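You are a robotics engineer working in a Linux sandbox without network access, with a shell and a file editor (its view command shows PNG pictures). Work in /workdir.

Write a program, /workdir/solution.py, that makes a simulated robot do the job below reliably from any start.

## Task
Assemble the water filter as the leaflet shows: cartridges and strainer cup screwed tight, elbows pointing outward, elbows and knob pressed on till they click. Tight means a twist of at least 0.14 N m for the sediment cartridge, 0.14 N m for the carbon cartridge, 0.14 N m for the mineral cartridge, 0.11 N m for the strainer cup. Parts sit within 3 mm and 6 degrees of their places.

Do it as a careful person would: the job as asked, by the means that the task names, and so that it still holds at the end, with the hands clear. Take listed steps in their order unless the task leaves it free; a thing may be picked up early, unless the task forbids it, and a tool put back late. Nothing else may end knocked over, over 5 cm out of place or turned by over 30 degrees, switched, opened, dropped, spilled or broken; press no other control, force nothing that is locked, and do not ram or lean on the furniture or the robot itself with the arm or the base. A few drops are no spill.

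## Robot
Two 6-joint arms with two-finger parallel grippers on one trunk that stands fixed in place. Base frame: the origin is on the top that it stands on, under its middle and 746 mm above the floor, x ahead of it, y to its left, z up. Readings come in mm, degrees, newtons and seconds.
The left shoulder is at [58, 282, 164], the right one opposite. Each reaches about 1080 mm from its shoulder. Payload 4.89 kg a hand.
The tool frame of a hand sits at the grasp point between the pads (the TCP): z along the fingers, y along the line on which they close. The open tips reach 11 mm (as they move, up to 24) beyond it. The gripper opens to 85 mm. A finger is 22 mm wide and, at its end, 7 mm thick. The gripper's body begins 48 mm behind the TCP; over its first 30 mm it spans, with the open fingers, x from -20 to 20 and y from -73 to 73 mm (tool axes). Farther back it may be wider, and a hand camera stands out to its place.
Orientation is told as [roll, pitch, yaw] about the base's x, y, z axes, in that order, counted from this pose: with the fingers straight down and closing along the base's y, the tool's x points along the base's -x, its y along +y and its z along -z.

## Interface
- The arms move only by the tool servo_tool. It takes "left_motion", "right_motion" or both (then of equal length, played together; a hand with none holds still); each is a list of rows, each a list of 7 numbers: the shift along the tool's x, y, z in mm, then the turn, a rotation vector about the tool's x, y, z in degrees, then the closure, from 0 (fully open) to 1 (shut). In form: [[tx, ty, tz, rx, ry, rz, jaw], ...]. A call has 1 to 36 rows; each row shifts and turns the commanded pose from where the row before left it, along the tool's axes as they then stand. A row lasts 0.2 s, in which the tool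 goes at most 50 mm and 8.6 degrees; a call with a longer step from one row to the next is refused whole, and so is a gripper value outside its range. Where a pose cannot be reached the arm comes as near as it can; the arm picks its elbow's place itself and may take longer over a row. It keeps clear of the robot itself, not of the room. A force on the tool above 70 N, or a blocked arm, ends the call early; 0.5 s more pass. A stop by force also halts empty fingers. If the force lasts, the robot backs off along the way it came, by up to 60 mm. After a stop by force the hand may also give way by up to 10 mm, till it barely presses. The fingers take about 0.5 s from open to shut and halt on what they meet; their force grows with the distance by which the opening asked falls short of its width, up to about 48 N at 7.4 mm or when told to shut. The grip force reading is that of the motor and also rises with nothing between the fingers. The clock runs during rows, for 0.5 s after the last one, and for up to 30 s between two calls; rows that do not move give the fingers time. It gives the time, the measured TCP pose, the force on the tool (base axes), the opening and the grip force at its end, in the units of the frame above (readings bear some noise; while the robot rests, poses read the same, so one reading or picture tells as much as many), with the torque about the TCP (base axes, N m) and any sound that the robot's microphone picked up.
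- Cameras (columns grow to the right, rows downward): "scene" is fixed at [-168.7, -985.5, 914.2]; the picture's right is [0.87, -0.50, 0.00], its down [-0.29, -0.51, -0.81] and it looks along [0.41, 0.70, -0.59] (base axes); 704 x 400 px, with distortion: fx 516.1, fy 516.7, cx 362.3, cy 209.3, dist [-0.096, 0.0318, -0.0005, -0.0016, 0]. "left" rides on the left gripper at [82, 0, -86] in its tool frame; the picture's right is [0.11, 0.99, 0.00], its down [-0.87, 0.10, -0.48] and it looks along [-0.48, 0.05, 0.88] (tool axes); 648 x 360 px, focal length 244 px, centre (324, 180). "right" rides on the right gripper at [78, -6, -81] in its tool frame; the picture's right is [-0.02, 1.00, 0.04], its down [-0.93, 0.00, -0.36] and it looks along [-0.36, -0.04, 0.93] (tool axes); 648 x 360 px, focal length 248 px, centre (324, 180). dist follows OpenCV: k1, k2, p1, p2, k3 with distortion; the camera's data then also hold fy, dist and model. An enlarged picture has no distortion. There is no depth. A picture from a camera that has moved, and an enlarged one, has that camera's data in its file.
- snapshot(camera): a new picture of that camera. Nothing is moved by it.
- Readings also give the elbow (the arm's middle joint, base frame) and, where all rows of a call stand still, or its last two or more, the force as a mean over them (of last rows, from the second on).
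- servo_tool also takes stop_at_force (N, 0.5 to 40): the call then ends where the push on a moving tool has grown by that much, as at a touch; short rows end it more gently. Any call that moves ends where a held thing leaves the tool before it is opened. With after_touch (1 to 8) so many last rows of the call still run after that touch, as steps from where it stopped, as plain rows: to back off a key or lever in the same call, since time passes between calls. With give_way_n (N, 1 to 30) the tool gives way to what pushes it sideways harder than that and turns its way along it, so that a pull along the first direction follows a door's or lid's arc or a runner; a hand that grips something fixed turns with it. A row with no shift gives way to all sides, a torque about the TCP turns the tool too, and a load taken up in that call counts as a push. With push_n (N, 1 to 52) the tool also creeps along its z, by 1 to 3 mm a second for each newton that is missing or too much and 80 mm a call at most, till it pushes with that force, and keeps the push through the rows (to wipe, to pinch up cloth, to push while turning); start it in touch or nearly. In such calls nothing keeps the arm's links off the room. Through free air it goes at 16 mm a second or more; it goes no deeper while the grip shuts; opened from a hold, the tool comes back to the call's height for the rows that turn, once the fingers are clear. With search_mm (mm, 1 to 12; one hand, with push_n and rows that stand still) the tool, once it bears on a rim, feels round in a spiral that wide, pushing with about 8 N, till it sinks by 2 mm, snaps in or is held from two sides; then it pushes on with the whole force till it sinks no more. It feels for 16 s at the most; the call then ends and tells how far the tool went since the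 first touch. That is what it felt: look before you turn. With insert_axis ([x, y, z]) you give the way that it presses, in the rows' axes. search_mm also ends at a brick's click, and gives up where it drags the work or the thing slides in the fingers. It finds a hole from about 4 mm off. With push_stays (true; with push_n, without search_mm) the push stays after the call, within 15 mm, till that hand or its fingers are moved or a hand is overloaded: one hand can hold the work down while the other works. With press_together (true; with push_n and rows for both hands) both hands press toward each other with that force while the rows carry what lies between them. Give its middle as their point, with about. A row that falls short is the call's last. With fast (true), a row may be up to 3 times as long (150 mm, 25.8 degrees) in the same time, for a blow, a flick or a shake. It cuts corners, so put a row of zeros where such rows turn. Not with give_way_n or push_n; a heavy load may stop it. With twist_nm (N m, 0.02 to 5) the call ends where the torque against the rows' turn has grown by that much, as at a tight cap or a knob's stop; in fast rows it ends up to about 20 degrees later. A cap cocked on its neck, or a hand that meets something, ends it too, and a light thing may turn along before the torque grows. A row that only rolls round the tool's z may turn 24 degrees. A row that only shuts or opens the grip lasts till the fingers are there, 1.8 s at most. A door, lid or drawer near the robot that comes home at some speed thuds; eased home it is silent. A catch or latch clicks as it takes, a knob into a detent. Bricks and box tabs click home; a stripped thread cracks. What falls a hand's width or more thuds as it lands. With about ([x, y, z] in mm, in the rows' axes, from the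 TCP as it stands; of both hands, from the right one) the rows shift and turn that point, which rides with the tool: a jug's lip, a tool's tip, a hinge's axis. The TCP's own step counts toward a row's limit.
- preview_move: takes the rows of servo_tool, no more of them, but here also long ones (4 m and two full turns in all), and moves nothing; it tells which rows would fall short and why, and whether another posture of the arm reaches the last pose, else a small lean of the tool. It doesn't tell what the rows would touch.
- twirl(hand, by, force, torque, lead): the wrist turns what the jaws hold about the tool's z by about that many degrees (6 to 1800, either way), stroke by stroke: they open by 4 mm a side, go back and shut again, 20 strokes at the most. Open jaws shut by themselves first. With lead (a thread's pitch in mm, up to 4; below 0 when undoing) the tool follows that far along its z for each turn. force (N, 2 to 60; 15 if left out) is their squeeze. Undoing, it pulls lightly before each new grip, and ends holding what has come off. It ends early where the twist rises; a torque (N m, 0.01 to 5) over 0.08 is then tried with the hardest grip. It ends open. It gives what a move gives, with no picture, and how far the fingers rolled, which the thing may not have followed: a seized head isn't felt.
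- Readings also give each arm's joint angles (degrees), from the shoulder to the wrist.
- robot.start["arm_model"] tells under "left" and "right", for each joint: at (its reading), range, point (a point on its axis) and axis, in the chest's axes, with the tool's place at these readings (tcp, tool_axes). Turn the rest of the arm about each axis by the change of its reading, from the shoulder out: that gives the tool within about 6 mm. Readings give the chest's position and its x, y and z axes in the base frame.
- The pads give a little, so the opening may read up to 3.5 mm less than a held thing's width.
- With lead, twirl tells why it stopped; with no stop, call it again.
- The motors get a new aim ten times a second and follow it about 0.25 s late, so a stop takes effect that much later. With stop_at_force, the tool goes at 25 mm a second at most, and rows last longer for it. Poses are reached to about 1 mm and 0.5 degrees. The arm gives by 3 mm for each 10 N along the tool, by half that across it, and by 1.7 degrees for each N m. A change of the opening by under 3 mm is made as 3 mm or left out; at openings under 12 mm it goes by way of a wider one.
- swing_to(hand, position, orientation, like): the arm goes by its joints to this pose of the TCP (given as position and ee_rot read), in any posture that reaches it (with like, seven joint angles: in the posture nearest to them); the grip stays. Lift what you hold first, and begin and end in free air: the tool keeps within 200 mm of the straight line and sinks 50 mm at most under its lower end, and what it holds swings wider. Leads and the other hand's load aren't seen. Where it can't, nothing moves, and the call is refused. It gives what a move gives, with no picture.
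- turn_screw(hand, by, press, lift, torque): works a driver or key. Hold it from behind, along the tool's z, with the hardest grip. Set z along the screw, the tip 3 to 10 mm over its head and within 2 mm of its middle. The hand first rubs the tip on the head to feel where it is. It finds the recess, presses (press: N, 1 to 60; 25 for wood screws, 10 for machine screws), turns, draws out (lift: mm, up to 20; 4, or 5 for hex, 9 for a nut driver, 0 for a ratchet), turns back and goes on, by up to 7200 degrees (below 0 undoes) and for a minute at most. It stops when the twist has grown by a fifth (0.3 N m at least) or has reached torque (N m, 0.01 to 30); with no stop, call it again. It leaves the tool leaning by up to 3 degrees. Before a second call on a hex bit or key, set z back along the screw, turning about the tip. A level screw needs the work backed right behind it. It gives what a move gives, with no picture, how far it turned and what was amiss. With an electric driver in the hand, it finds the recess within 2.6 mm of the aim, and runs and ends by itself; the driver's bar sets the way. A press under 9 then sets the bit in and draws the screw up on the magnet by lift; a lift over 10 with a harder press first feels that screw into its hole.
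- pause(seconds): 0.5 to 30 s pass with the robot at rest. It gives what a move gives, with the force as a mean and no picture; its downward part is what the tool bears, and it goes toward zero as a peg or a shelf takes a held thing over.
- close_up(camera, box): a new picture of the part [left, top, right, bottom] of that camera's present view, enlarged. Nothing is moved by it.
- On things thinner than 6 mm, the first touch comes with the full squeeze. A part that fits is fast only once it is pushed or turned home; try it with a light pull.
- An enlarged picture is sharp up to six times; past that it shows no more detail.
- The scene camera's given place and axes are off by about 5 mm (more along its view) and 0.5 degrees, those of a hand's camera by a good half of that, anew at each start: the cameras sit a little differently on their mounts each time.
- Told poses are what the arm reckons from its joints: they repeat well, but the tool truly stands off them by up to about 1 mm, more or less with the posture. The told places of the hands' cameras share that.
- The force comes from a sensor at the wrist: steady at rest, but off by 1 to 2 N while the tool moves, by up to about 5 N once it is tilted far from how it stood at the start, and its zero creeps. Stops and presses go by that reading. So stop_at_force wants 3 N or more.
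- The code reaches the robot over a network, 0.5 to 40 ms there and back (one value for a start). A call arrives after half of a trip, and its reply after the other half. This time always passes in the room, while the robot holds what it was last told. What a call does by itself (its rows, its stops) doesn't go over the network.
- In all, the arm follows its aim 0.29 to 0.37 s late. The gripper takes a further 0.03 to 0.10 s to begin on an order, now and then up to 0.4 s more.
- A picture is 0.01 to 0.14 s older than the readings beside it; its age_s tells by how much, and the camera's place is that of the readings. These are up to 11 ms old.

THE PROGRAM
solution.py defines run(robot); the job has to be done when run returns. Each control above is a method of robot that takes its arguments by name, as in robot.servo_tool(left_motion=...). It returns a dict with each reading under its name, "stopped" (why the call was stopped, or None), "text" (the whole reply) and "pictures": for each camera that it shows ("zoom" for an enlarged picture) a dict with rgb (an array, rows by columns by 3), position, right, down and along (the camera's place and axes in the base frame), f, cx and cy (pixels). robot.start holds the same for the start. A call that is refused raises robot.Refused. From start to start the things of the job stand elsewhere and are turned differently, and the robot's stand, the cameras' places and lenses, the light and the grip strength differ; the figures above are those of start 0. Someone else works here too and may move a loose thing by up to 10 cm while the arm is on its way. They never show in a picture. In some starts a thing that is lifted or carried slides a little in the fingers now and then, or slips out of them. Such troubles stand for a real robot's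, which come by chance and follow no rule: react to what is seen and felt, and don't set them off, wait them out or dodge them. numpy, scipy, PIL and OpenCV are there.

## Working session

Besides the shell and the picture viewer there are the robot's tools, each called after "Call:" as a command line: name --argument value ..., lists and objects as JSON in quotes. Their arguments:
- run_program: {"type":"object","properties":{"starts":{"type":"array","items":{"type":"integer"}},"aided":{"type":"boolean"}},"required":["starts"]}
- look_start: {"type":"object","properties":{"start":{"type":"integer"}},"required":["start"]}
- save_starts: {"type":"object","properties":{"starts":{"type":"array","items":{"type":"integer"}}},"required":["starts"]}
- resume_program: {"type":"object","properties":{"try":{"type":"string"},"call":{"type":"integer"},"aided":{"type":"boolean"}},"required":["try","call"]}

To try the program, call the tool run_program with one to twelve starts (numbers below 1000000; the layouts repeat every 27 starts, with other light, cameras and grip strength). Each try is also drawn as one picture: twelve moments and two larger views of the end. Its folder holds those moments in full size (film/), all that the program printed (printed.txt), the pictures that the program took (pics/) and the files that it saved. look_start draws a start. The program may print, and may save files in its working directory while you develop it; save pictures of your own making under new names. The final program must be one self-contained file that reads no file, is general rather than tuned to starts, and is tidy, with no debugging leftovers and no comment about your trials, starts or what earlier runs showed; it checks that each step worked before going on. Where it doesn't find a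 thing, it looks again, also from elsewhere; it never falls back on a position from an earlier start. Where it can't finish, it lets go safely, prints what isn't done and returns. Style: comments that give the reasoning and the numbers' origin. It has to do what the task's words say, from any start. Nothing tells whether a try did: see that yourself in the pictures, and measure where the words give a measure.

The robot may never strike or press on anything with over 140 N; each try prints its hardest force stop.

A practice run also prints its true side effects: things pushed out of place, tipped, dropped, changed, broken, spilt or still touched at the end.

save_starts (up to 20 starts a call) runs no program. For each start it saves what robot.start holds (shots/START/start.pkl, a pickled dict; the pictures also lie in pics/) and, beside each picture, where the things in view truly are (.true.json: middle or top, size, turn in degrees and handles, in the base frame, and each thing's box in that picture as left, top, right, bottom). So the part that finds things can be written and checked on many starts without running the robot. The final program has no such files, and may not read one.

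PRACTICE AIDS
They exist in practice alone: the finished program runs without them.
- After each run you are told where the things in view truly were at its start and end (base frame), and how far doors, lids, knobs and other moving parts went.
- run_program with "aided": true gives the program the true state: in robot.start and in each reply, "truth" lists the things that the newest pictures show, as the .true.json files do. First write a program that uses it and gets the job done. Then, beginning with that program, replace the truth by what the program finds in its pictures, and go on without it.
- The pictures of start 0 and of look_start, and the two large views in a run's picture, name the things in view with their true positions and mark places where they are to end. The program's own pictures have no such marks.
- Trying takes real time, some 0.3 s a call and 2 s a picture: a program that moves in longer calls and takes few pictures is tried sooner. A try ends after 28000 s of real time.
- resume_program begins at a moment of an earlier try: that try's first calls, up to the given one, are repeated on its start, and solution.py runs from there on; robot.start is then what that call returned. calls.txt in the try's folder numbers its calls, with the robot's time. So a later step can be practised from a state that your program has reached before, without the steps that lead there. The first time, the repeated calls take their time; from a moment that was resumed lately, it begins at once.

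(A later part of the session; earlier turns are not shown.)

View /workdir/runs/024_start2/film.png

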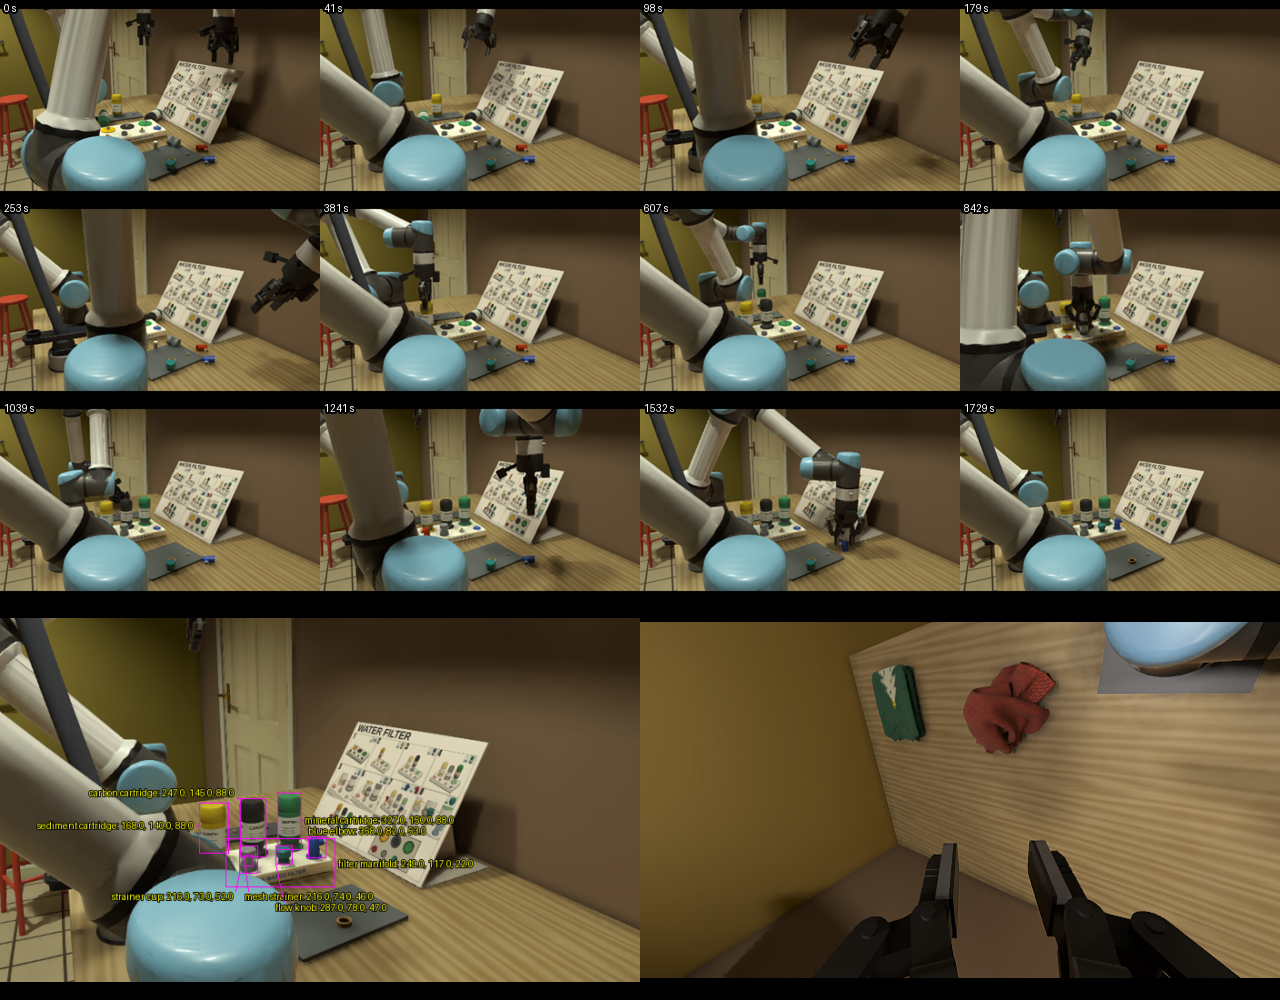

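```bash
cd /workdir && ls && cat build.sh && wc -l src/* && ls runs | tail -20
```

```text
__pycache__
build.sh
dev.py
dims.py
drop.py
dv.py
ed.py
exp
fake.py
grid.py
lg.sh
mem.sh
mktables.py
mont.py
old
ov.sh
pics
qstat.py
runs
short.sh
shots
sm.sh
solution.py
sq.py
src
start0
t1.py
t10.py
t11.py
t12.py
t13.py
t14.py
t15.py
t16.py
t17.py
t18.py
t19.py
t2.py
t20.py
t21.py
t22.py
t23.py
t24.py
t25.py
t26.py
t3.py
t4.py
t5.py
t6.py
t7.py
t8.py
t9.py
tab.py
tables
top.py
tri.py
vw.py
why.py
# usage: build.sh [max_setbacks]  (no argument: final build)
cd /workdir; cat src/*.py > solution.py
if [ -n "$1" ]; then echo "MAX_SETBACKS=$1" >> solution.py; cat exp/spy.py >> solution.py; fi
if [ -n "$2" ]; then cat $2 >> solution.py; fi
python -m py_compile solution.py && (python -m pyflakes solution.py 2>/dev/null; true)
    12 src/00_head.py
    82 src/10_geom.py
    87 src/15_solids.py
   121 src/20_shapes.py
   128 src/25_kit.py
   118 src/30_kin.py
   139 src/35_room.py
   288 src/40_view.py
   162 src/45_table.py
   380 src/50_plan.py
   112 src/60_arms.py
    85 src/65_pilot.py
   225 src/70_look.py
   231 src/80_handle.py
    69 src/90_job.py
  2239 total
021_start18
021_start19
021_start21
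021_start23
021_start25
021_start26
022_start14
022_start18
022_start23
023_start14
023_start23
023_start25
024_start0
024_start10
024_start12
024_start2
024_start21
024_start25
024_start26
024_start4
```

```bash
cd /workdir && cat src/90_job.py
```

```text
# ---------------------------------------------------------------------------
# The job
# ---------------------------------------------------------------------------

MOVES_PER_PART = 20  # a part takes three or four at most; the rest is for setbacks


class Fitter:
    """Mounts the parts one by one. After any setback it finds out afresh how things stand."""

    def __init__(self, robot):
        self.table = Table()
        self.pilot = Pilot(robot, self.table)
        self.lookout = Lookout(self.pilot)

    def get_clear(self):
        for hand in HANDS:
            rise = CRUISE + 10 - self.pilot.tool(hand)[2, 3]
            if rise > 0:
                self.pilot.shift(hand, rise * Z)

    def moves(self, part):
        table, lenses = self.table, self.pilot.lenses
        if not table.mounted and not leaves_room(table, lenses, table.things[MANIFOLD].frame, 3):
            yield from manifold_slides(table, lenses)
        yield from Planner(table, lenses, part).moves()

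    def advance(self, part, setbacks):
        """Makes the next move for this part. After repeated setbacks it is not the first choice."""
        if not self.table.surveyed:
            self.get_clear()
            Survey(self.lookout).carry_out()
        if part not in self.table.things:
            raise Setback(f"the {part.name} is not to be seen")
        moves = self.moves(part)
        favourites = list(itertools.islice(moves, max(1, 3 * setbacks - 2)))
        for move in itertools.islice(itertools.chain(reversed(favourites), moves), 30):
            with contextlib.suppress(NoWay):
                Handling(self.lookout, move).perform()
                return
        raise Setback(f"no hand gets at the {part.name}")

    def assemble(self):
        self.pilot.draw_in()
        moves, setbacks = collections.Counter(), collections.Counter()
        while self.table.loose() and max(moves.values(), default=0) < MOVES_PER_PART:
            part = self.table.loose()[0]
            try:
                self.advance(part, setbacks[part])
            except Setback as setback:
                print(f"Setback: {setback}.")
                setbacks[part] += 1
                self.table.surveyed = False
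            moves[part] += part not in self.table.mounted
        self.get_clear()
        for hand in HANDS:
            self.pilot.make_way_for(hand)


def run(robot):
    fitter = Fitter(robot)
    try:
        fitter.assemble()
    except Setback as setback:
        print(f"The arms stay where they are: {setback}.")
    missing = ", ".join(part.name for part in fitter.table.loose())
    print(f"Not done: {missing}." if missing else "The filter is assembled.")
```

```bash
cd /workdir && cat src/00_head.py src/10_geom.py src/15_solids.py src/20_shapes.py src/25_kit.py
```

```text
"""Assembles the water filter in the order of its leaflet."""
import collections
import contextlib
import functools
import itertools
import math
import re
import time

import cv2
import numpy as np
from scipy.spatial.transform import Rotation


# ---------------------------------------------------------------------------
# Poses (4 x 4 matrices in the base frame; mm and degrees throughout)
# ---------------------------------------------------------------------------

X, Y, Z = np.eye(3)
DOWN = np.diag([-1.0, 1.0, -1.0])  # the tool's axes when its orientation reads zero


def unit(v):
    return v / np.maximum(np.linalg.norm(v, axis=-1, keepdims=True), 1e-9)


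def rot_by(turn_vector):
    return cv2.Rodrigues(np.radians(turn_vector))[0]


def rot(axis, degrees):
    return rot_by(degrees * unit(np.asarray(axis, float)))


def pose(turn=np.eye(3), place=(0, 0, 0)):
    frame = np.eye(4)
    frame[:3, :3], frame[:3, 3] = turn, place
    return frame


def inverse(frame):
    return pose(frame[:3, :3].T, -frame[:3, :3].T @ frame[:3, 3])


def carry(frame, points):
    """Points given in a frame, told in the frame's parent."""
    return np.asarray(points, float) @ frame[:3, :3].T + frame[:3, 3]


def shifted(frame, by):
    return pose(frame[:3, :3], frame[:3, 3] + by)


def turned(frame, turn, about):
    return pose(turn @ frame[:3, :3], about + turn @ (frame[:3, 3] - about))


def turn_vector(turn):
    return Rotation.from_matrix(turn).as_rotvec(degrees=True)


def angle_between(a, b):
    return math.degrees(math.acos(np.clip(unit(a) @ unit(b), -1, 1)))


def turn_onto(a, b):
    """The smallest turn that takes direction a to direction b."""
    return rot(np.cross(a, b), angle_between(a, b))


def heading(v):
    return math.degrees(math.atan2(v[1], v[0]))


def wrapped(degrees):
    return (degrees + 180) % 360 - 180


def lattice(*axes):
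    return np.stack(np.meshgrid(*axes, indexing="ij"), -1).reshape(-1, len(axes)).astype(float)


def spaced(low, high, step):
    """Even steps from low to high, both included, none longer than step."""
    return np.linspace(low, high, math.ceil(np.linalg.norm(np.subtract(high, low)) / step) + 1)


def straight(start, goal, step, turn):
    """Poses from start to goal, at most `step` mm and `turn` degrees apart."""
    shift = goal[:3, 3] - start[:3, 3]
    spin = turn_vector(goal[:3, :3] @ start[:3, :3].T)
    count = max(1, math.ceil(max(np.linalg.norm(shift) / step, np.linalg.norm(spin) / turn)))
    return [pose(rot_by(share * spin) @ start[:3, :3],
                 start[:3, 3] + share * shift) for share in np.linspace(0, 1, count + 1)]


# ---------------------------------------------------------------------------
# Solids: what is in the way of a hand or of a line of sight
# ---------------------------------------------------------------------------

FAR = 3000.0


class Solid:
    """A box whose upright edges are rounded by `radius` and that is padded all round by `skin`.
    With no length and width it is a cylinder (radius) or a capsule (skin). Lines of sight see a
    cylinder as a cone whose radius grows by `taper` for each mm of height."""

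    def __init__(self, frame, half, radius=0.0, skin=0.0, taper=0.0):
        self.frame, self.half = frame, np.array(half, float)
        self.radius, self.skin, self.taper = radius, skin, taper

    def placed(self, frame, scale=1.0, padding=0.0):
        return Solid(frame @ pose(self.frame[:3, :3], scale * self.frame[:3, 3]), scale * self.half,
                     scale * self.radius, scale * self.skin + padding, self.taper)


def block(frame, low, high):
    return Solid(frame @ pose(place=np.add(low, high) / 2), np.subtract(high, low) / 2)


def drum(frame, radius, low, high, taper=0.0):
    return Solid(frame @ pose(place=(low + high) / 2 * Z), (high - low) / 2 * Z, radius, 0, taper)


def rod(a, b, radius):
    along = unit(b - a)
    across = unit(np.cross(along, [0.3, 0.5, 0.7]))
    frame = pose(np.c_[across, np.cross(along, across), along], (a + b) / 2)
    return Solid(frame, np.linalg.norm(b - a) / 2 * Z, skin=radius)


def corner_distance(a, b):
    return np.sqrt(np.maximum(a, 0) ** 2 + np.maximum(b, 0) ** 2) + np.minimum(np.maximum(a, b), 0)


class Obstacles:
    """Many solids, packed so that one array operation deals with all of them."""

    def __init__(self, solids):
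        self.axes = np.array([s.frame[:3, :3] for s in solids], np.float32)
        self.origin = np.array([s.frame[:3, 3] @ s.frame[:3, :3] for s in solids], np.float32)
        self.half = np.array([s.half for s in solids], np.float32)
        self.radius, self.skin, self.taper = np.array(
            [(s.radius, s.skin, s.taper) for s in solids], np.float32).T

    def distances(self, points, which=slice(None)):
        """Signed distance of each solid (rows) to each point (columns)."""
        local = np.asarray(points, np.float32) @ self.axes[which] - self.origin[which, None]
        over = np.abs(local) - self.half[which, None]
        flat = corner_distance(over[..., 0], over[..., 1]) - self.radius[which, None]
        return corner_distance(flat, over[..., 2]) - self.skin[which, None]

    def gap(self, balls, enough=30.0):
        """The least room between these balls (x, y, z, radius) and the solids, up to `enough`."""
        middle = balls[:, :3].mean(axis=0)
        extent = (np.linalg.norm(balls[:, :3] - middle, axis=1) + balls[:, 3]).max()
        near = self.distances(middle[None])[:, 0] < extent + enough
        if not near.any():
            return enough
        return min(enough, float((self.distances(balls[:, :3], near) - balls[:, 3]).min()))

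    def hide(self, points, eyes, shrink=0.1):
        """Which points a solid hides from their eyes. Solids shrink a little, so that points on
        their surface stay in sight."""
        start = np.asarray(points, np.float32) @ self.axes - self.origin[:, None]
        way = np.asarray(eyes - points, np.float32) @ self.axes + np.float32(1e-6)
        is_round = ~self.half[:, :2].any(axis=1)
        extent = self.half + self.skin[:, None] - shrink + np.outer(is_round, [FAR, FAR, 0])
        middle, spread = -start / way, extent[:, None].astype(np.float32) / np.abs(way)
        enter = np.maximum.reduce([*(middle - spread).T, 0 * middle.T[0]]).T
        leave = np.minimum.reduce([*(middle + spread).T, 0 * middle.T[0] + 1]).T
        # Along the line, (distance from the axis)^2 - (the cone's radius)^2 is a t^2 + 2 b t + c.
        girth = np.where(is_round, self.radius + self.skin - shrink, 2 * FAR)[:, None]
        girth = girth + self.taper[:, None] * start[..., 2]
        growth = self.taper[:, None] * way[..., 2]
        a = way[..., 0] ** 2 + way[..., 1] ** 2 - growth ** 2
        b = start[..., 0] * way[..., 0] + start[..., 1] * way[..., 1] - girth * growth
        c = start[..., 0] ** 2 + start[..., 1] ** 2 - girth ** 2
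        t = np.array([enter, leave, np.clip(-b / np.maximum(a, 1e-6), enter, leave)])
        return ((enter < leave) & ((a * t + 2 * b) * t + c < 0).any(axis=0)).any(axis=0)


# ---------------------------------------------------------------------------
# What the things look like
# ---------------------------------------------------------------------------

class Shape:
    """A thing's edges, colours and solids in its own frame, whose origin is under its foot."""

    def __init__(self, name, spacing):
        self.name, self.spacing = name, spacing  # spacing: mm between the samples of an edge
        self.edges = np.zeros((0, 6))  # point, direction
        self.flanks = np.zeros((0, 8))  # of round faces: point on the axis, axis, radius, taper
        self.spots, self.paints = np.zeros((0, 3)), []
        self.surface, self.solids = np.zeros((1, 3)), []

    def add_slab(self, frame, half_x, half_y, thickness):
        """A slab whose top face lies round the frame's origin."""
        self.solids.append(block(frame, (-half_x, -half_y, -thickness), (half_x, half_y, 0)))
        signs = ((1, 1), (-1, 1), (-1, -1), (1, -1))
        corners = carry(frame, [(x * half_x, y * half_y, 0) for x, y in signs])
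        for a, b in zip(corners, np.roll(corners, 1, axis=0)):
            edge = [[*point, *unit(b - a)] for point in between(a, b, self.spacing)]
            self.edges = np.r_[self.edges, edge]

    def add_ring(self, frame, radius, z):
        out = spokes(max(12, round(math.tau * radius / self.spacing)))
        ring = np.c_[carry(frame, radius * out + z * Z), np.cross(Z, out) @ frame[:3, :3].T]
        self.edges = np.r_[self.edges, ring]

    def add_spots(self, points, paint):
        self.spots = np.r_[self.spots, points]
        self.paints += [paint] * len(points)

    def add_turned(self, frame, outline):
        """A body of revolution about the frame's z. The outline runs upward by its corners
        (radius, z, paint of the face that follows); every corner shows as a ring."""
        for (r0, z0, paint), (r1, z1, _) in zip(outline, outline[1:] + outline[-1:]):
            if r0:
                self.add_ring(frame, r0, z0)
            if z1 > z0:
                taper = (r1 - r0) / (z1 - z0)
                self.solids.append(drum(frame, (r0 + r1) / 2, z0, z1, taper))
                for r, z in between((r0, z0), (r1, z1), self.spacing):
                    flank = [*carry(frame, z * Z), *frame[:3, 2], r, taper]
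                    self.flanks = np.r_[self.flanks, [flank]]
                for r, z in spaced((r0, z0), (r1, z1), 2.5 * self.spacing):
                    self.surface = np.r_[self.surface, carry(frame, r * spokes(24) + z * Z)]
            if paint:
                for r, z in between((r0, z0), (r1, z1), 3 * self.spacing):
                    circle = r * spokes(math.ceil(2 * r / self.spacing))
                    self.add_spots(carry(frame, circle + z * Z), paint)

    def height(self):
        return self.edges[:, 2].max()

    def outline(self, eyes):
        """Edge points, their directions and whether they show, for each of several eyes. A round
        face adds the two lines along which the line of sight grazes it."""
        foot, axis, radius, taper = np.split(self.flanks, [3, 6, 7], axis=1)
        sight = eyes[:, None] - foot
        along = (sight * axis).sum(axis=-1, keepdims=True)
        toward = sight - along * axis
        distance = np.maximum(np.linalg.norm(toward, axis=-1, keepdims=True), 1e-6)
        cosine = (radius + taper * along) / distance
        grazed = np.abs(cosine[..., 0]) < 1
        aside = np.sqrt(np.maximum(1 - cosine ** 2, 0)) * np.cross(axis, unit(toward))
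        rows = [np.broadcast_to(self.edges, (len(eyes), *self.edges.shape))]
        for out in (cosine * unit(toward) + aside, cosine * unit(toward) - aside):
            rows.append(np.concatenate([foot + radius * out, unit(axis + taper * out)], axis=-1))
        points, directions = np.split(np.concatenate(rows, axis=1), 2, axis=-1)
        shows = np.c_[np.ones((len(eyes), len(self.edges)), bool), grazed, grazed]
        return points, directions, shows & self.in_sight(points, eyes)

    def in_sight(self, points, eyes):
        points, eyes = np.broadcast_arrays(points, eyes[:, None])
        hidden = Obstacles(self.solids).hide(points.reshape(-1, 3), eyes.reshape(-1, 3))
        return ~hidden.reshape(points.shape[:2])


def spokes(count):
    angles = np.arange(count) * math.tau / count
    return np.c_[np.cos(angles), np.sin(angles), np.zeros(count)]


def between(a, b, step):
    points = spaced(np.array(a, float), b, step)
    return (points[1:] + points[:-1]) / 2


class Thing:
    """A shape at a place. The whole kit comes larger or smaller by one common scale."""

    def __init__(self, shape, frame, scale):
        self.shape, self.frame, self.scale = shape, frame, scale

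    def at(self, points):
        return carry(self.frame, self.scale * np.asarray(points, float))

    def moved_to(self, frame):
        return Thing(self.shape, frame, self.scale)

    def middle(self):
        return self.at(self.shape.height() / 2 * Z)

    def surface(self):
        return self.at(self.shape.surface)

    def resting(self, turn):
        """Its frame when it is turned so and rests on the base frame's origin."""
        tipped = self.moved_to(pose(turn))
        return pose(turn, -np.r_[tipped.middle()[:2], tipped.surface()[:, 2].min()])

    def balls(self):
        return np.c_[self.surface(), np.full(len(self.shape.surface), 2)]

    def lean(self):
        return angle_between(self.frame[:3, 2], Z)

    def solids(self, padding=0.0):
        return [solid.placed(self.frame, self.scale, padding) for solid in self.shape.solids]


# ---------------------------------------------------------------------------
# The kit. Its sizes, at scale 1, were measured in close-ups.
# ---------------------------------------------------------------------------

DECK = 34.0  # height of the manifold's top
DISC = 2.0  # thickness of the coloured discs on it
BOARD_TOP = 10.0
# The manifold's studs: x, y, radius, height; and the radius and colour of the disc round each.
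STUDS = [(-80, 28, 5.3, 15, 29, "yellow"), (0, 28, 5.3, 15, 29, "black"),
         (80, 28, 5.3, 15, 29, "green"), (-102, -42, 4.8, 14.5, 16, "red"),
         (102, -42, 4.8, 14.5, 16, "blue"), (36, -42, 3.3, 12.3, 12, "grey")]
SPOUT_END = np.array([22.1, 0, 27])  # on an elbow
# An elbow lies on its collar and its head, with the spout down to one side or straight up.
ELBOW_SIDES = [rot(Y, lean) @ rot(Z, roll) for lean, roll in ((94, 82), (94, -82), (92, 180))]


class Part(Shape):
    """A loose part. Its foot goes to `seat` on the manifold, where it is "screwed", "pressed" or
    just "set". Less than `entry` above that, it has got past the rim of its port. Fingers may take
    it at the `grip_heights`; the first is best, with their tips `inset` beyond it."""

    def __init__(self, name, spacing, seat, fastening, entry, grip_heights, inset):
        super().__init__(name, spacing)
        self.seat, self.fastening, self.entry = np.array(seat), fastening, entry
        self.grip_heights, self.inset = grip_heights, inset
        self.spout = None  # if it has one, along its x: the heading wanted on the manifold

    def rests(self):
        """The ways in which it comes to rest, close enough together for a fit to take over."""
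        yaws = [rot(Z, yaw) for yaw in range(0, 360, 12)]
        if self.spout is None:
            ends = [np.eye(3)] if self is MESH else [np.eye(3), rot(Y, 180)]
            return ends + [yaw @ rot(X, 90) for yaw in yaws]
        return [yaw @ rest for yaw in yaws for rest in (np.eye(3), *ELBOW_SIDES)]


def cartridge(name, colour, x):
    part = Part(f"{name} cartridge", 4, (x, 28, DECK + DISC + 1), "screwed",
                entry=11.2, grip_heights=(96, 78, 55, 32), inset=12)
    part.add_turned(pose(), [(7, 0, None), (19.8, 0, "grey"), (19.8, 13.2, colour),
                             (24.2, 18, colour), (24.2, 29.8, "white"), (24.2, 70.2, colour),
                             (24.5, 104, colour), (21, 110, colour), (0, 110, None)])
    return part


def mesh():
    part = Part("mesh strainer", 1.5, (-36, -42, DECK), "set",
                entry=5, grip_heights=(25, 16), inset=7)
    part.add_turned(pose(), [(0, 0, "white"), (5.7, 0, None), (7, 1.4, "white"), (7, 5, "grey"),
                             (7, 27, "white"), (7, 30.6, None), (5.7, 32, "white"), (0, 32, None)])
    return part


def cup():
    part = Part("strainer cup", 2, (-36, -42, DECK), "screwed",
                entry=8.5, grip_heights=(30, 21), inset=11)
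    part.add_turned(pose(), [(12, 0, None), (16.8, 0, "grey"), (16.8, 12, None), (16, 12, None),
                             (15.9, 35, "grey"), (15.9, 40.2, None), (13.5, 42, "grey"),
                             (0, 42, None)])
    return part


def elbow(colour, x):
    part = Part(f"{colour} elbow", 2, (x, -42, DECK + DISC), "pressed",
                entry=6, grip_heights=(28, 24, 20, 6), inset=10)
    part.add_turned(pose(), [(5.3, 0, None), (11.3, 0, colour), (11.3, 14, None), (9.7, 14, colour),
                             (9.7, 34.6, colour), (6.4, 38, colour), (0, 38, None)])
    part.add_turned(pose(rot(Y, 90), 27 * Z), [
        (7.8, 5, colour), (7.8, 18.8, None), (6.8, 18.8, None), (6.8, 22.1, None), (0, 22.1, None)])
    part.spout = 0 if x > 0 else 180
    return part


def knob():
    part = Part("flow knob", 2, (36, -42, DECK + DISC), "pressed",
                entry=6, grip_heights=(20, 16), inset=9)
    part.add_turned(pose(), [(0, 0, "teal"), (11, 0, "teal"), (11, 11.2, "teal"),
                             (14.7, 11.2, "teal"), (14.9, 23.4, None), (13.1, 26, "teal"),
                             (0, 26, None)])
    return part


def manifold():
    shape = Shape("manifold", 3)
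    shape.add_slab(pose(place=31.5 * Z), 129.7, 69.7, 31.5)  # its rounded rim shows at this height
    shape.surface = shape.edges[:, :3] * [132 / 129.7, 72 / 69.7, 0]
    shape.solids += [block(pose(), (-126, -66, 0), (126, 66, DECK)),
                     block(pose(), (-132, -72, 0), (132, 72, 6))]
    shape.add_spots(lattice(np.arange(-120, 121, 20), [-13], [DECK]), "white")
    for x, y, radius, height, disc, colour in STUDS:
        shape.add_turned(pose(place=(x, y, DECK)), [
            (disc, 0, None), (disc, DISC, colour), (radius, DISC, None), (radius, height, None),
            (0, height, None)])
    shape.add_turned(pose(place=(-36, -42, DECK)),
                     [(11.6, 0, None), (11.6, 10.4, None), (8.5, 10.4, None)])
    return shape


def board(name, half_x, half_y, pegs):
    shape = Shape(name, 4)
    shape.add_slab(pose(place=BOARD_TOP * Z), half_x, half_y, BOARD_TOP)
    shape.add_spots(lattice(spaced(8 - half_x, half_x - 8, 25), spaced(8 - half_y, half_y - 8, 25),
                            [BOARD_TOP]), "grey")
    for x, y, radius in pegs:
        shape.add_turned(pose(place=(x, y, BOARD_TOP)),
                         [(radius, 0, None), (radius, 7, None), (0, 7, None)])
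    return shape


def leaflet():
    """An A3 sheet that leans back by 30 degrees, with steps for the stand behind it."""
    shape, sheet = Shape("leaflet", 6), pose(rot(X, 60), (0, 75, 135))
    shape.add_slab(sheet, 210, 150, 20)
    shape.add_spots(carry(sheet, lattice(spaced(-200, 200, 25), [-140, 0, 140], [0])), "grey")
    shape.solids += [block(pose(), (-210, front, 0), (210, 195, 1.7 * front))
                     for front in range(20, 141, 30)]
    return shape


MANIFOLD, LEAFLET, MESH, CUP = manifold(), leaflet(), mesh(), cup()
BOARDS = (board("cartridge board", 45, 120, [(0, -80, 4.5), (0, 0, 4.5), (0, 80, 4.5)]),
          board("fittings board", 75, 105, [(30, 70, 4), (-35, -70, 4), (35, 0, 12)]))
# In the leaflet's order.
PARTS = (cartridge("sediment", "yellow", -80), cartridge("carbon", "black", 0),
         cartridge("mineral", "green", 80), MESH, CUP, elbow("red", -102), elbow("blue", 102),
         knob())
```

```bash
cd /workdir && cat src/60_arms.py src/65_pilot.py src/80_handle.py
```

```text
# ---------------------------------------------------------------------------
# Driving the arms
# ---------------------------------------------------------------------------

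ROWS_PER_CALL = 36
SHARPEST_ZOOM = 6
STIFFNESS = 3.3  # N for each mm that the arm gives along the tool
TOUCH, BUMP = 4.0, 8.0  # N, meant and unmeant; the reading wanders by up to 2 while the tool moves


class Setback(Exception):
    """A step did not work out; the caller gets clear, looks again and retries."""


class NoWay(Setback):
    """A hand can't get to a pose. Nothing has moved."""


class Arms:
    """The robot's controls and its latest readings."""

    def __init__(self, robot):
        self.robot = robot
        self.readings = dict(robot.start)
        self.clicks = 0  # heard so far
        self.asked_opening = {hand: min(self.opening(hand), FULL_OPENING) for hand in HANDS}

    def call(self, control, **arguments):
        try:
            reply = getattr(self.robot, control)(**arguments)
        except self.robot.Refused as refusal:
            raise Setback(f"{control} was refused: {refusal}") from refusal
        self.readings.update(reply)
        self.clicks += bool(re.search("heard:.*(snap|click)", reply["text"]))
        return reply

    @staticmethod
    def expect_free(reply):
        if reply["stopped"]:
            raise Setback(reply["stopped"])

    def tool(self, hand):
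        turn = Rotation.from_euler("xyz", self.readings[f"{hand}_ee_rot"], degrees=True)
        return pose(turn.as_matrix() @ DOWN, self.readings[f"{hand}_position"])

    def joints(self, hand):
        """Reckoned from the pose where that works, since the angles read to 0.1 degree only."""
        joints = joints_for(hand, self.tool(hand))
        return np.delete(self.readings[f"{hand}_joint angles"], 2) if joints is None else joints

    def opening(self, hand):
        return self.readings[f"{hand}_gripper_width"]

    def force(self, hand):
        return np.array(self.readings[f"{hand}_contact_force"])

    def torque(self, hand):
        return np.array(self.readings[f"{hand}_torque"])

    def rows(self, hand, poses):
        jaw = float(np.clip(1 - self.asked_opening[hand] / FULL_OPENING, 0, 1))
        steps = [inverse(a) @ b for a, b in zip(poses, poses[1:])]
        return [np.r_[step[:3, 3], turn_vector(step[:3, :3]), jaw].tolist() for step in steps]

    def follow(self, hand, poses, still=2, **options):
        """Goes through the poses, the first being the present one. Rows are steps from the pose
        last commanded, so a few still rows let the arm settle till its reading equals that."""
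        rows = self.rows(hand, list(poses) + [poses[-1]] * still)
        reply = {"stopped": None}
        for first in range(0, len(rows), ROWS_PER_CALL):
            motion = {f"{hand}_motion": rows[first:first + ROWS_PER_CALL]}
            reply = self.call("servo_tool", **motion, **options)
            if reply["stopped"]:
                break
        return reply

    def line(self, hand, goal, step=20.0, turn=6.0, **options):
        """Straight to a pose, by at most `step` mm and `turn` degrees a row."""
        return self.follow(hand, straight(self.tool(hand), goal, step, turn), **options)

    def shift(self, hand, by, step=20.0, **options):
        return self.line(hand, shifted(self.tool(hand), by), step, **options)

    def jaws(self, hand, opening):
        self.asked_opening[hand] = min(opening, FULL_OPENING)
        return self.follow(hand, [self.tool(hand)])

    def reaches(self, hand, poses):
        """Whether the robot itself holds these poses, taken in turn from here, to be in reach."""
        picks = np.unique(np.linspace(0, len(poses) - 1, ROWS_PER_CALL).round().astype(int))
        rows = self.rows(hand, [self.tool(hand)] + [poses[i] for i in picks])
        return "fall short" not in self.call("preview_move", **{f"{hand}_motion": rows})["text"]


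def poses_along(hand, way, step=42.0, turn=8.0):
    """Tool poses a row apart along joint waypoints. The first and last row of each leg are
    halved, so that the arm neither jerks its load nor cuts the corner."""
    poses = [tool_pose(hand, way[0])]
    for start, goal in zip(way, way[1:]):
        shares = np.linspace(0, 1, 61)
        fine = [tool_pose(hand, start + share * (goal - start)) for share in shares]
        steps = [inverse(a) @ b for a, b in zip(fine, fine[1:])]
        used = np.cumsum([0] + [max(np.linalg.norm(s[:3, 3]) / step,
                                    np.linalg.norm(turn_vector(s[:3, :3])) / turn) for s in steps])
        if used[-1] > 1e-3:
            marks = spaced(0, used[-1], 1)
            marks = np.unique(np.r_[marks[1:], marks[1] / 2, used[-1] - marks[1] / 2])
            poses += [tool_pose(hand, start + share * (goal - start))
                      for share in np.interp(marks, used, shares)]
    return poses


class Pilot(Arms):
    """Takes the hands from place to place, round what is on the table."""

    def __init__(self, robot, table):
        super().__init__(robot)
        self.table = table
        pictures = robot.start["pictures"]
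        self.cameras = {hand: Camera(pictures[hand], self.tool(hand)) for hand in HANDS}
        self.lenses = {hand: self.cameras[hand].mount[:3, 3].copy() for hand in HANDS}

    def room(self, hand, without=None, margin=0.0):
        things = self.table.obstacles(without, margin)
        return Room(hand, things, self.lenses, self.joints(OTHER[hand]))

    def draw_in(self):
        """The hands start out by the wall. They rise above the leaflet and come straight back."""
        for hand in HANDS:
            tool = self.tool(hand)
            tool[2, 3] = max(tool[2, 3], 330)
            self.line(hand, tool)
            tool[:2, 3] = 400, SIDE[hand] * 270
            self.line(hand, tool, step=40)

    def travel(self, hand, goal, held=None):
        """Brings the tool to a pose; among the things, it comes down by feel. A held part is told
        in the tool's frame."""
        joints, room = joints_for(hand, goal), self.room(hand, held and held.shape)
        ways = [] if joints is None else room.routes(self.joints(hand), joints, self.opening(hand),
                                                     held and held.balls())
        way = next((way for way in itertools.islice(ways, 8)
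                    if self.reaches(hand, poses_along(hand, way))), None)
        if way is None:
            raise NoWay(f"the {hand} hand finds no way")
        if held or goal[2, 3] < CRUISE - 20:
            flight, descent = poses_along(hand, way[:-1]), poses_along(hand, way[-2:], step=12)
            self.expect_free(self.follow(hand, flight, still=0))
            self.expect_free(self.follow(hand, descent, stop_at_force=BUMP))
        else:
            self.expect_free(self.follow(hand, poses_along(hand, way), still=3))

    def park(self, hand, swivel=0):
        if np.abs(self.joints(hand) - resting_joints(swivel)).max() > 2:
            self.travel(hand, tool_pose(hand, resting_joints(swivel)))

    def make_way_for(self, hand, swivel=0):
        """Parks the other arm; if this one is in its way, this one first."""
        try:
            self.park(OTHER[hand], swivel)
        except NoWay:
            self.park(hand)
            self.park(OTHER[hand], swivel)

    def aim(self, hand, eye, target, yaw):
        """Brings the camera to about this place, with the target in the part of its picture that
        the fingers leave free. Tells whether there was a way."""
        mount, sight = self.cameras[hand].mount, unit(np.subtract(target, eye))
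        for nearer, more in itertools.product((0, 30, 60), (0, 15, -15, 30, -30, 60, -60)):
            turn = rot(Z, yaw + more) @ DOWN
            turn = turn_onto(turn @ mount[:3, :3] @ [0, -0.21, 1], sight) @ turn
            goal = pose(turn, eye + nearer * sight - turn @ mount[:3, 3])
            if self.room(hand).gap_at(goal, self.opening(hand)) > 5:
                with contextlib.suppress(NoWay):
                    self.travel(hand, goal)
                    return True
        return False

    def photograph(self, hand, points, grain):
        """A view of these points at `grain` mm a pixel, made of as many close-ups as that takes."""
        camera, tool, other = self.cameras[hand], self.tool(hand), OTHER[hand]
        local = carry(inverse(tool @ camera.mount), points)
        pixels = local[:, :2] / np.maximum(local[:, 2:], 1) * camera.focal + camera.size / 2
        low, high = np.clip([pixels.min(axis=0), pixels.max(axis=0)], 0, camera.size)
        tile = camera.size / np.clip(local[:, 2].mean() / camera.focal / grain, 1, SHARPEST_ZOOM)
        pitch = tile - 2  # tiles overlap by two pixels
        counts = np.maximum(np.ceil((high - low - 2) / pitch), 1)
        corners = (low + high - 2 - counts * pitch) / 2 + pitch * lattice(*map(np.arange, counts))
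        boxes = [np.r_[corner, corner + tile] for corner in corners.clip(0, camera.size - tile)]
        pictures = [self.call("close_up", camera=hand, box=box.tolist())["pictures"]["zoom"]
                    for box in np.round(boxes, 2)]
        links = arm_links(hand, self.joints(hand))[:4] + arm_links(other, self.joints(other))
        fingers = gripper_boxes(self.opening(hand), self.lenses[hand])[:-1]
        blockers = [block(tool, low, high) for low, high, _ in fingers]
        return View(pictures, tool, camera, blockers + [rod(*link) for link in links])


# ---------------------------------------------------------------------------
# Handling a part
# ---------------------------------------------------------------------------

PRESS = 54.0  # N; push fits take up to 45, and the robot stops at 70
DRAG = 25.0  # N; the bare manifold slides under about half of this
HOLD_DOWN = 12.0  # N; makes a thread catch, and keeps the loose manifold from turning along
SNUG, TIGHT = 0.1, 0.3  # N m; a free thread takes 0.03, and the task asks for at most 0.14


class Handling:
    """Carries out one move, from reaching for the part to being clear of it again."""

    def __init__(self, lookout, move):
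        self.lookout, self.pilot, self.table = lookout, lookout.pilot, lookout.table
        self.move, self.part, self.hand, self.grip = move, move.thing.shape, move.hand, move.grip
        self.held = None  # the part in the tool's frame
        self.earlier_clicks = self.pilot.clicks

    def perform(self):
        pilot, hand, grip = self.pilot, self.hand, self.grip
        pilot.make_way_for(hand, self.move.swivel)
        pilot.jaws(hand, grip.opening)
        pilot.travel(hand, grip.tool(self.table.things[self.part].frame, HOVER))
        thing = self.lookout.inspect(hand, self.part)
        # If it lies otherwise than was planned for, the move is planned anew.
        is_near = len(straight(pilot.tool(hand), grip.tool(thing.frame, HOVER), 8, 8)) == 2
        if is_near and grip.fits_in(pilot.room(hand, self.part, -4), thing.frame, gap=0):
            {"mount": self.mount, "put": self.put, "slide": self.slide}[self.move.kind](thing)

    def put(self, thing):
        with self.holding(thing), self.lifted(thing):
            self.carry_over(self.move.goal, LIFT)
            self.held = self.lookout.inspect_hold(self.hand, self.held)
            self.lower(self.move.goal, 20)
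            self.table.note(thing.moved_to(self.move.goal))

    def slide(self, thing):
        """The arm gives under the friction, so a second stroke makes up for what is left."""
        with self.holding(thing):
            for _ in range(2):
                self.pilot.line(self.hand, self.move.goal @ inverse(self.held.frame), step=2,
                                turn=1, stop_at_force=DRAG if self.part is MANIFOLD else BUMP)
        self.table.note(thing.moved_to(self.move.goal))
        self.table.surveyed = False

    def mount(self, thing):
        table, part = self.table, self.part
        if part.fastening == "screwed" or not table.is_on_port(thing):
            with self.holding(thing):
                self.grip = self.grip.narrowed()
                if not table.is_on_port(thing):
                    with self.lifted(thing):
                        self.offer()
                        self.sink()
                if part.fastening == "screwed":
                    self.screw()
        self.look_at_seat()
        if part.fastening == "pressed" and table.is_on_port(table.things[part]):
            self.press()
            self.look_at_seat()
        _, above, angle = table.misfit(table.things[part])
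        # The task's limits, less the error of measuring. A click tells the height more surely.
        if (above > 2 and part not in table.clicked) or angle > 5:
            raise Setback(f"the {part.name} sits {above:.1f} mm high and {angle:.0f} degrees off")
        table.mounted.append(part)

    def look_at_seat(self):
        self.lookout.inspect(self.hand, MANIFOLD)
        self.table.note(self.lookout.inspect_seat(self.hand, self.part))

    def where(self):
        """The held part, in the base frame."""
        return self.held.moved_to(self.pilot.tool(self.hand) @ self.held.frame)

    def above_seat(self):
        return self.table.misfit(self.where())[1]

    def is_holding(self):
        """The pads give, so the opening may read up to 3.5 mm less than the width."""
        return -5 < self.pilot.opening(self.hand) - self.grip.width < 2.5

    def squeeze(self):
        """The thin mesh is spared the full force of the jaws."""
        reply = self.pilot.jaws(self.hand, self.grip.width - 3 if self.part is MESH else 0)
        if reply["stopped"] or not self.is_holding():
            raise Setback(f"the fingers missed the {self.part.name}")

    @contextlib.contextmanager
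    def holding(self, thing):
        """Takes hold of the thing; whatever happens then, lets go of it and backs away."""
        pilot, hand, grip = self.pilot, self.hand, self.grip
        try:
            pilot.expect_free(pilot.line(hand, grip.tool(thing.frame, HOVER - 10)))
            pilot.expect_free(pilot.line(hand, grip.tool(thing.frame), step=4, stop_at_force=BUMP))
            self.squeeze()
            hold = inverse(pilot.tool(hand)) @ thing.frame
            hold[1, 3] = grip.hold[1, 3]
            self.held = thing.moved_to(hold)
            yield
        finally:
            pilot.jaws(hand, self.grip.opening)
            pilot.shift(hand, -HOVER * pilot.tool(hand)[:3, 2], step=12)

    @contextlib.contextmanager
    def lifted(self, thing):
        """Lifts the held part. After a setback it is put back, rather than let go in the air."""
        self.pilot.expect_free(self.pilot.shift(self.hand, LIFT * Z, step=5, stop_at_force=BUMP))
        try:
            self.check_hold()
            yield
        except Setback:
            if self.is_holding():
                self.pilot.shift(self.hand, LIFT * Z, step=8)
                self.carry_over(thing.frame, LIFT)
                self.lower(thing.frame, 20)
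            raise

    def carry_over(self, frame, height):
        tool = shifted(frame @ inverse(self.held.frame), height * Z)
        self.pilot.travel(self.hand, tool, self.held)
        self.check_hold()

    def check_hold(self):
        if not self.is_holding():
            raise Setback(f"the {self.part.name} slipped out")

    def lower(self, frame, from_height):
        self.touch_down(frame @ inverse(self.held.frame), from_height)

    def touch_down(self, tool, from_height):
        """Goes to that height above this pose of the tool, then slowly on till it touches."""
        pilot, above = self.pilot, shifted(tool, from_height * Z)
        pilot.expect_free(pilot.line(self.hand, above, step=5, stop_at_force=BUMP))
        pilot.shift(self.hand, -(from_height + 3) * Z, step=1.5, stop_at_force=TOUCH)

    def offer(self):
        """Sets the part on its port. Seen from the same place, part and port share most errors."""
        on_manifold = inverse(self.table.things[MANIFOLD].frame) @ self.move.goal
        if self.part is CUP:
            self.check_mesh()
        self.carry_over(self.move.goal, 45)
        self.held = self.lookout.inspect_hold(self.hand, self.held)
        self.table.things[self.part] = self.where()
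        goal = self.lookout.inspect(self.hand, MANIFOLD).frame @ on_manifold
        self.pilot.line(self.hand, shifted(goal @ inverse(self.held.frame), 40 * Z))
        self.lower(goal, 17)

    def check_mesh(self):
        """The mesh is loose till the cup covers it, so someone may have taken it out. It shows from
        under the cup while that is still 100 mm up."""
        self.carry_over(self.move.goal, 100)
        self.table.things[CUP] = self.where()
        self.lookout.inspect(self.hand, MANIFOLD)
        self.table.mounted.remove(MESH)
        self.lookout.inspect_seat(self.hand, MESH)
        self.table.mounted.append(MESH)

    def sink(self):
        """A light push lets the chamfers guide the part in; failing that, it feels for the bore."""
        pilot, hand, entry = self.pilot, self.hand, self.part.entry * self.table.scale()
        if self.above_seat() > entry:
            pilot.follow(hand, [pilot.tool(hand)], still=10, push_n=BUMP)
        if self.above_seat() > entry:
            reply = pilot.follow(hand, [pilot.tool(hand)], push_n=BUMP, search_mm=4)
            if self.above_seat() > entry + 2 * ("held from" in reply["text"]):
                raise Setback(f"the {self.part.name} does not go onto its port")

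    def press(self):
        """The part would slide between the pads, so the shut fingertips press on its top."""
        pilot, hand = self.pilot, self.hand
        viewpoint, top = pilot.tool(hand), self.table.things[self.part].at(self.part.height() * Z)
        pilot.jaws(hand, 0)
        free_force = pilot.force(hand)[2]
        self.touch_down(pose(viewpoint[:3, :3], top + tip_reach(0) * Z), 6)
        for _ in range(14):
            missing = PRESS - (pilot.force(hand)[2] - free_force)
            if missing < 0 or pilot.clicks > self.earlier_clicks:
                break
            pilot.shift(hand, -min(2.5, 1 + missing / STIFFNESS) * Z)
        pilot.shift(hand, LIFT * Z, step=8)
        pilot.line(hand, viewpoint)
        pilot.jaws(hand, self.grip.opening)
        if pilot.clicks > self.earlier_clicks:
            self.table.clicked.add(self.part)
        if self.part not in self.table.clicked:
            raise Setback(f"the {self.part.name} does not click")

    def stroke_poses(self):
        """The tool's poses, 3 degrees apart, through the arc in which it can turn the part; and
        how many come before the present one. Their height suits the part all down the thread."""
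        seat, room = self.table.seated(self.part), self.pilot.room(self.hand, self.part)
        grasped = self.where().at(self.part.grip_heights[0] * Z)
        upright = self.grip.tool(pose(seat.frame[:3, :3], [*grasped[:2], seat.frame[2, 3] + 3]))
        yaw = heading(self.pilot.tool(self.hand)[:3, 0]) - heading(upright[:3, 0])

        def is_free(tool):
            return all(room.gap_at(shifted(tool, up * Z), self.grip.width + more) > LEAST_GAP
                       for up in (-3, 4) for more in (0, 7))

        back, on = (list(itertools.takewhile(is_free, (
            turned(upright, rot(Z, yaw + way * angle), grasped) for angle in range(3, 300, 3))))
            for way in (1, -1))
        return [*reversed(back), turned(upright, rot(Z, yaw), grasped), *on], len(back)

    def screw(self):
        """Strokes run quickly till the twist rises, as the seal is met; then slowly, since the arm
        stops late and the thread's end is hard."""
        pilot, hand = self.pilot, self.hand
        arc, first = self.stroke_poses()
        axis, turned_by, is_snug = self.where().at(self.part.grip_heights[0] * Z), 0, False
        while turned_by < 1500:  # the threads have about 2.2 turns, and may take one to catch
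            start, angle = pilot.tool(hand), 3 * (len(arc) - 1 - first)
            steps = spaced(0, min(angle, 36), 1) if is_snug else spaced(0, angle, 8)
            free_torque = pilot.torque(hand)[2]
            reply = pilot.follow(hand, [turned(start, rot(-Z, step), axis) for step in steps],
                                 still=0, push_n=HOLD_DOWN, twist_nm=TIGHT if is_snug else SNUG)
            # Weak jaws may slip round the part a little short of the twist that would stop them.
            if is_snug and (reply["stopped"] or pilot.torque(hand)[2] - free_torque > 0.8 * TIGHT):
                return
            is_snug |= bool(reply["stopped"])
            turned_by += max(steps[-1], 15)
            pilot.jaws(hand, self.grip.width + 7)
            roll = pilot.joints(hand)[5]
            reached = np.argmin([abs(joints_for(hand, tool)[5] - roll) for tool in arc])
            first = np.clip(len(arc) - 13, 0, reached) if is_snug else 0
            pilot.follow(hand, [pilot.tool(hand), *arc[reached:first:-2], arc[first]])
            self.squeeze()
        raise Setback(f"the {self.part.name} does not get tight")
```

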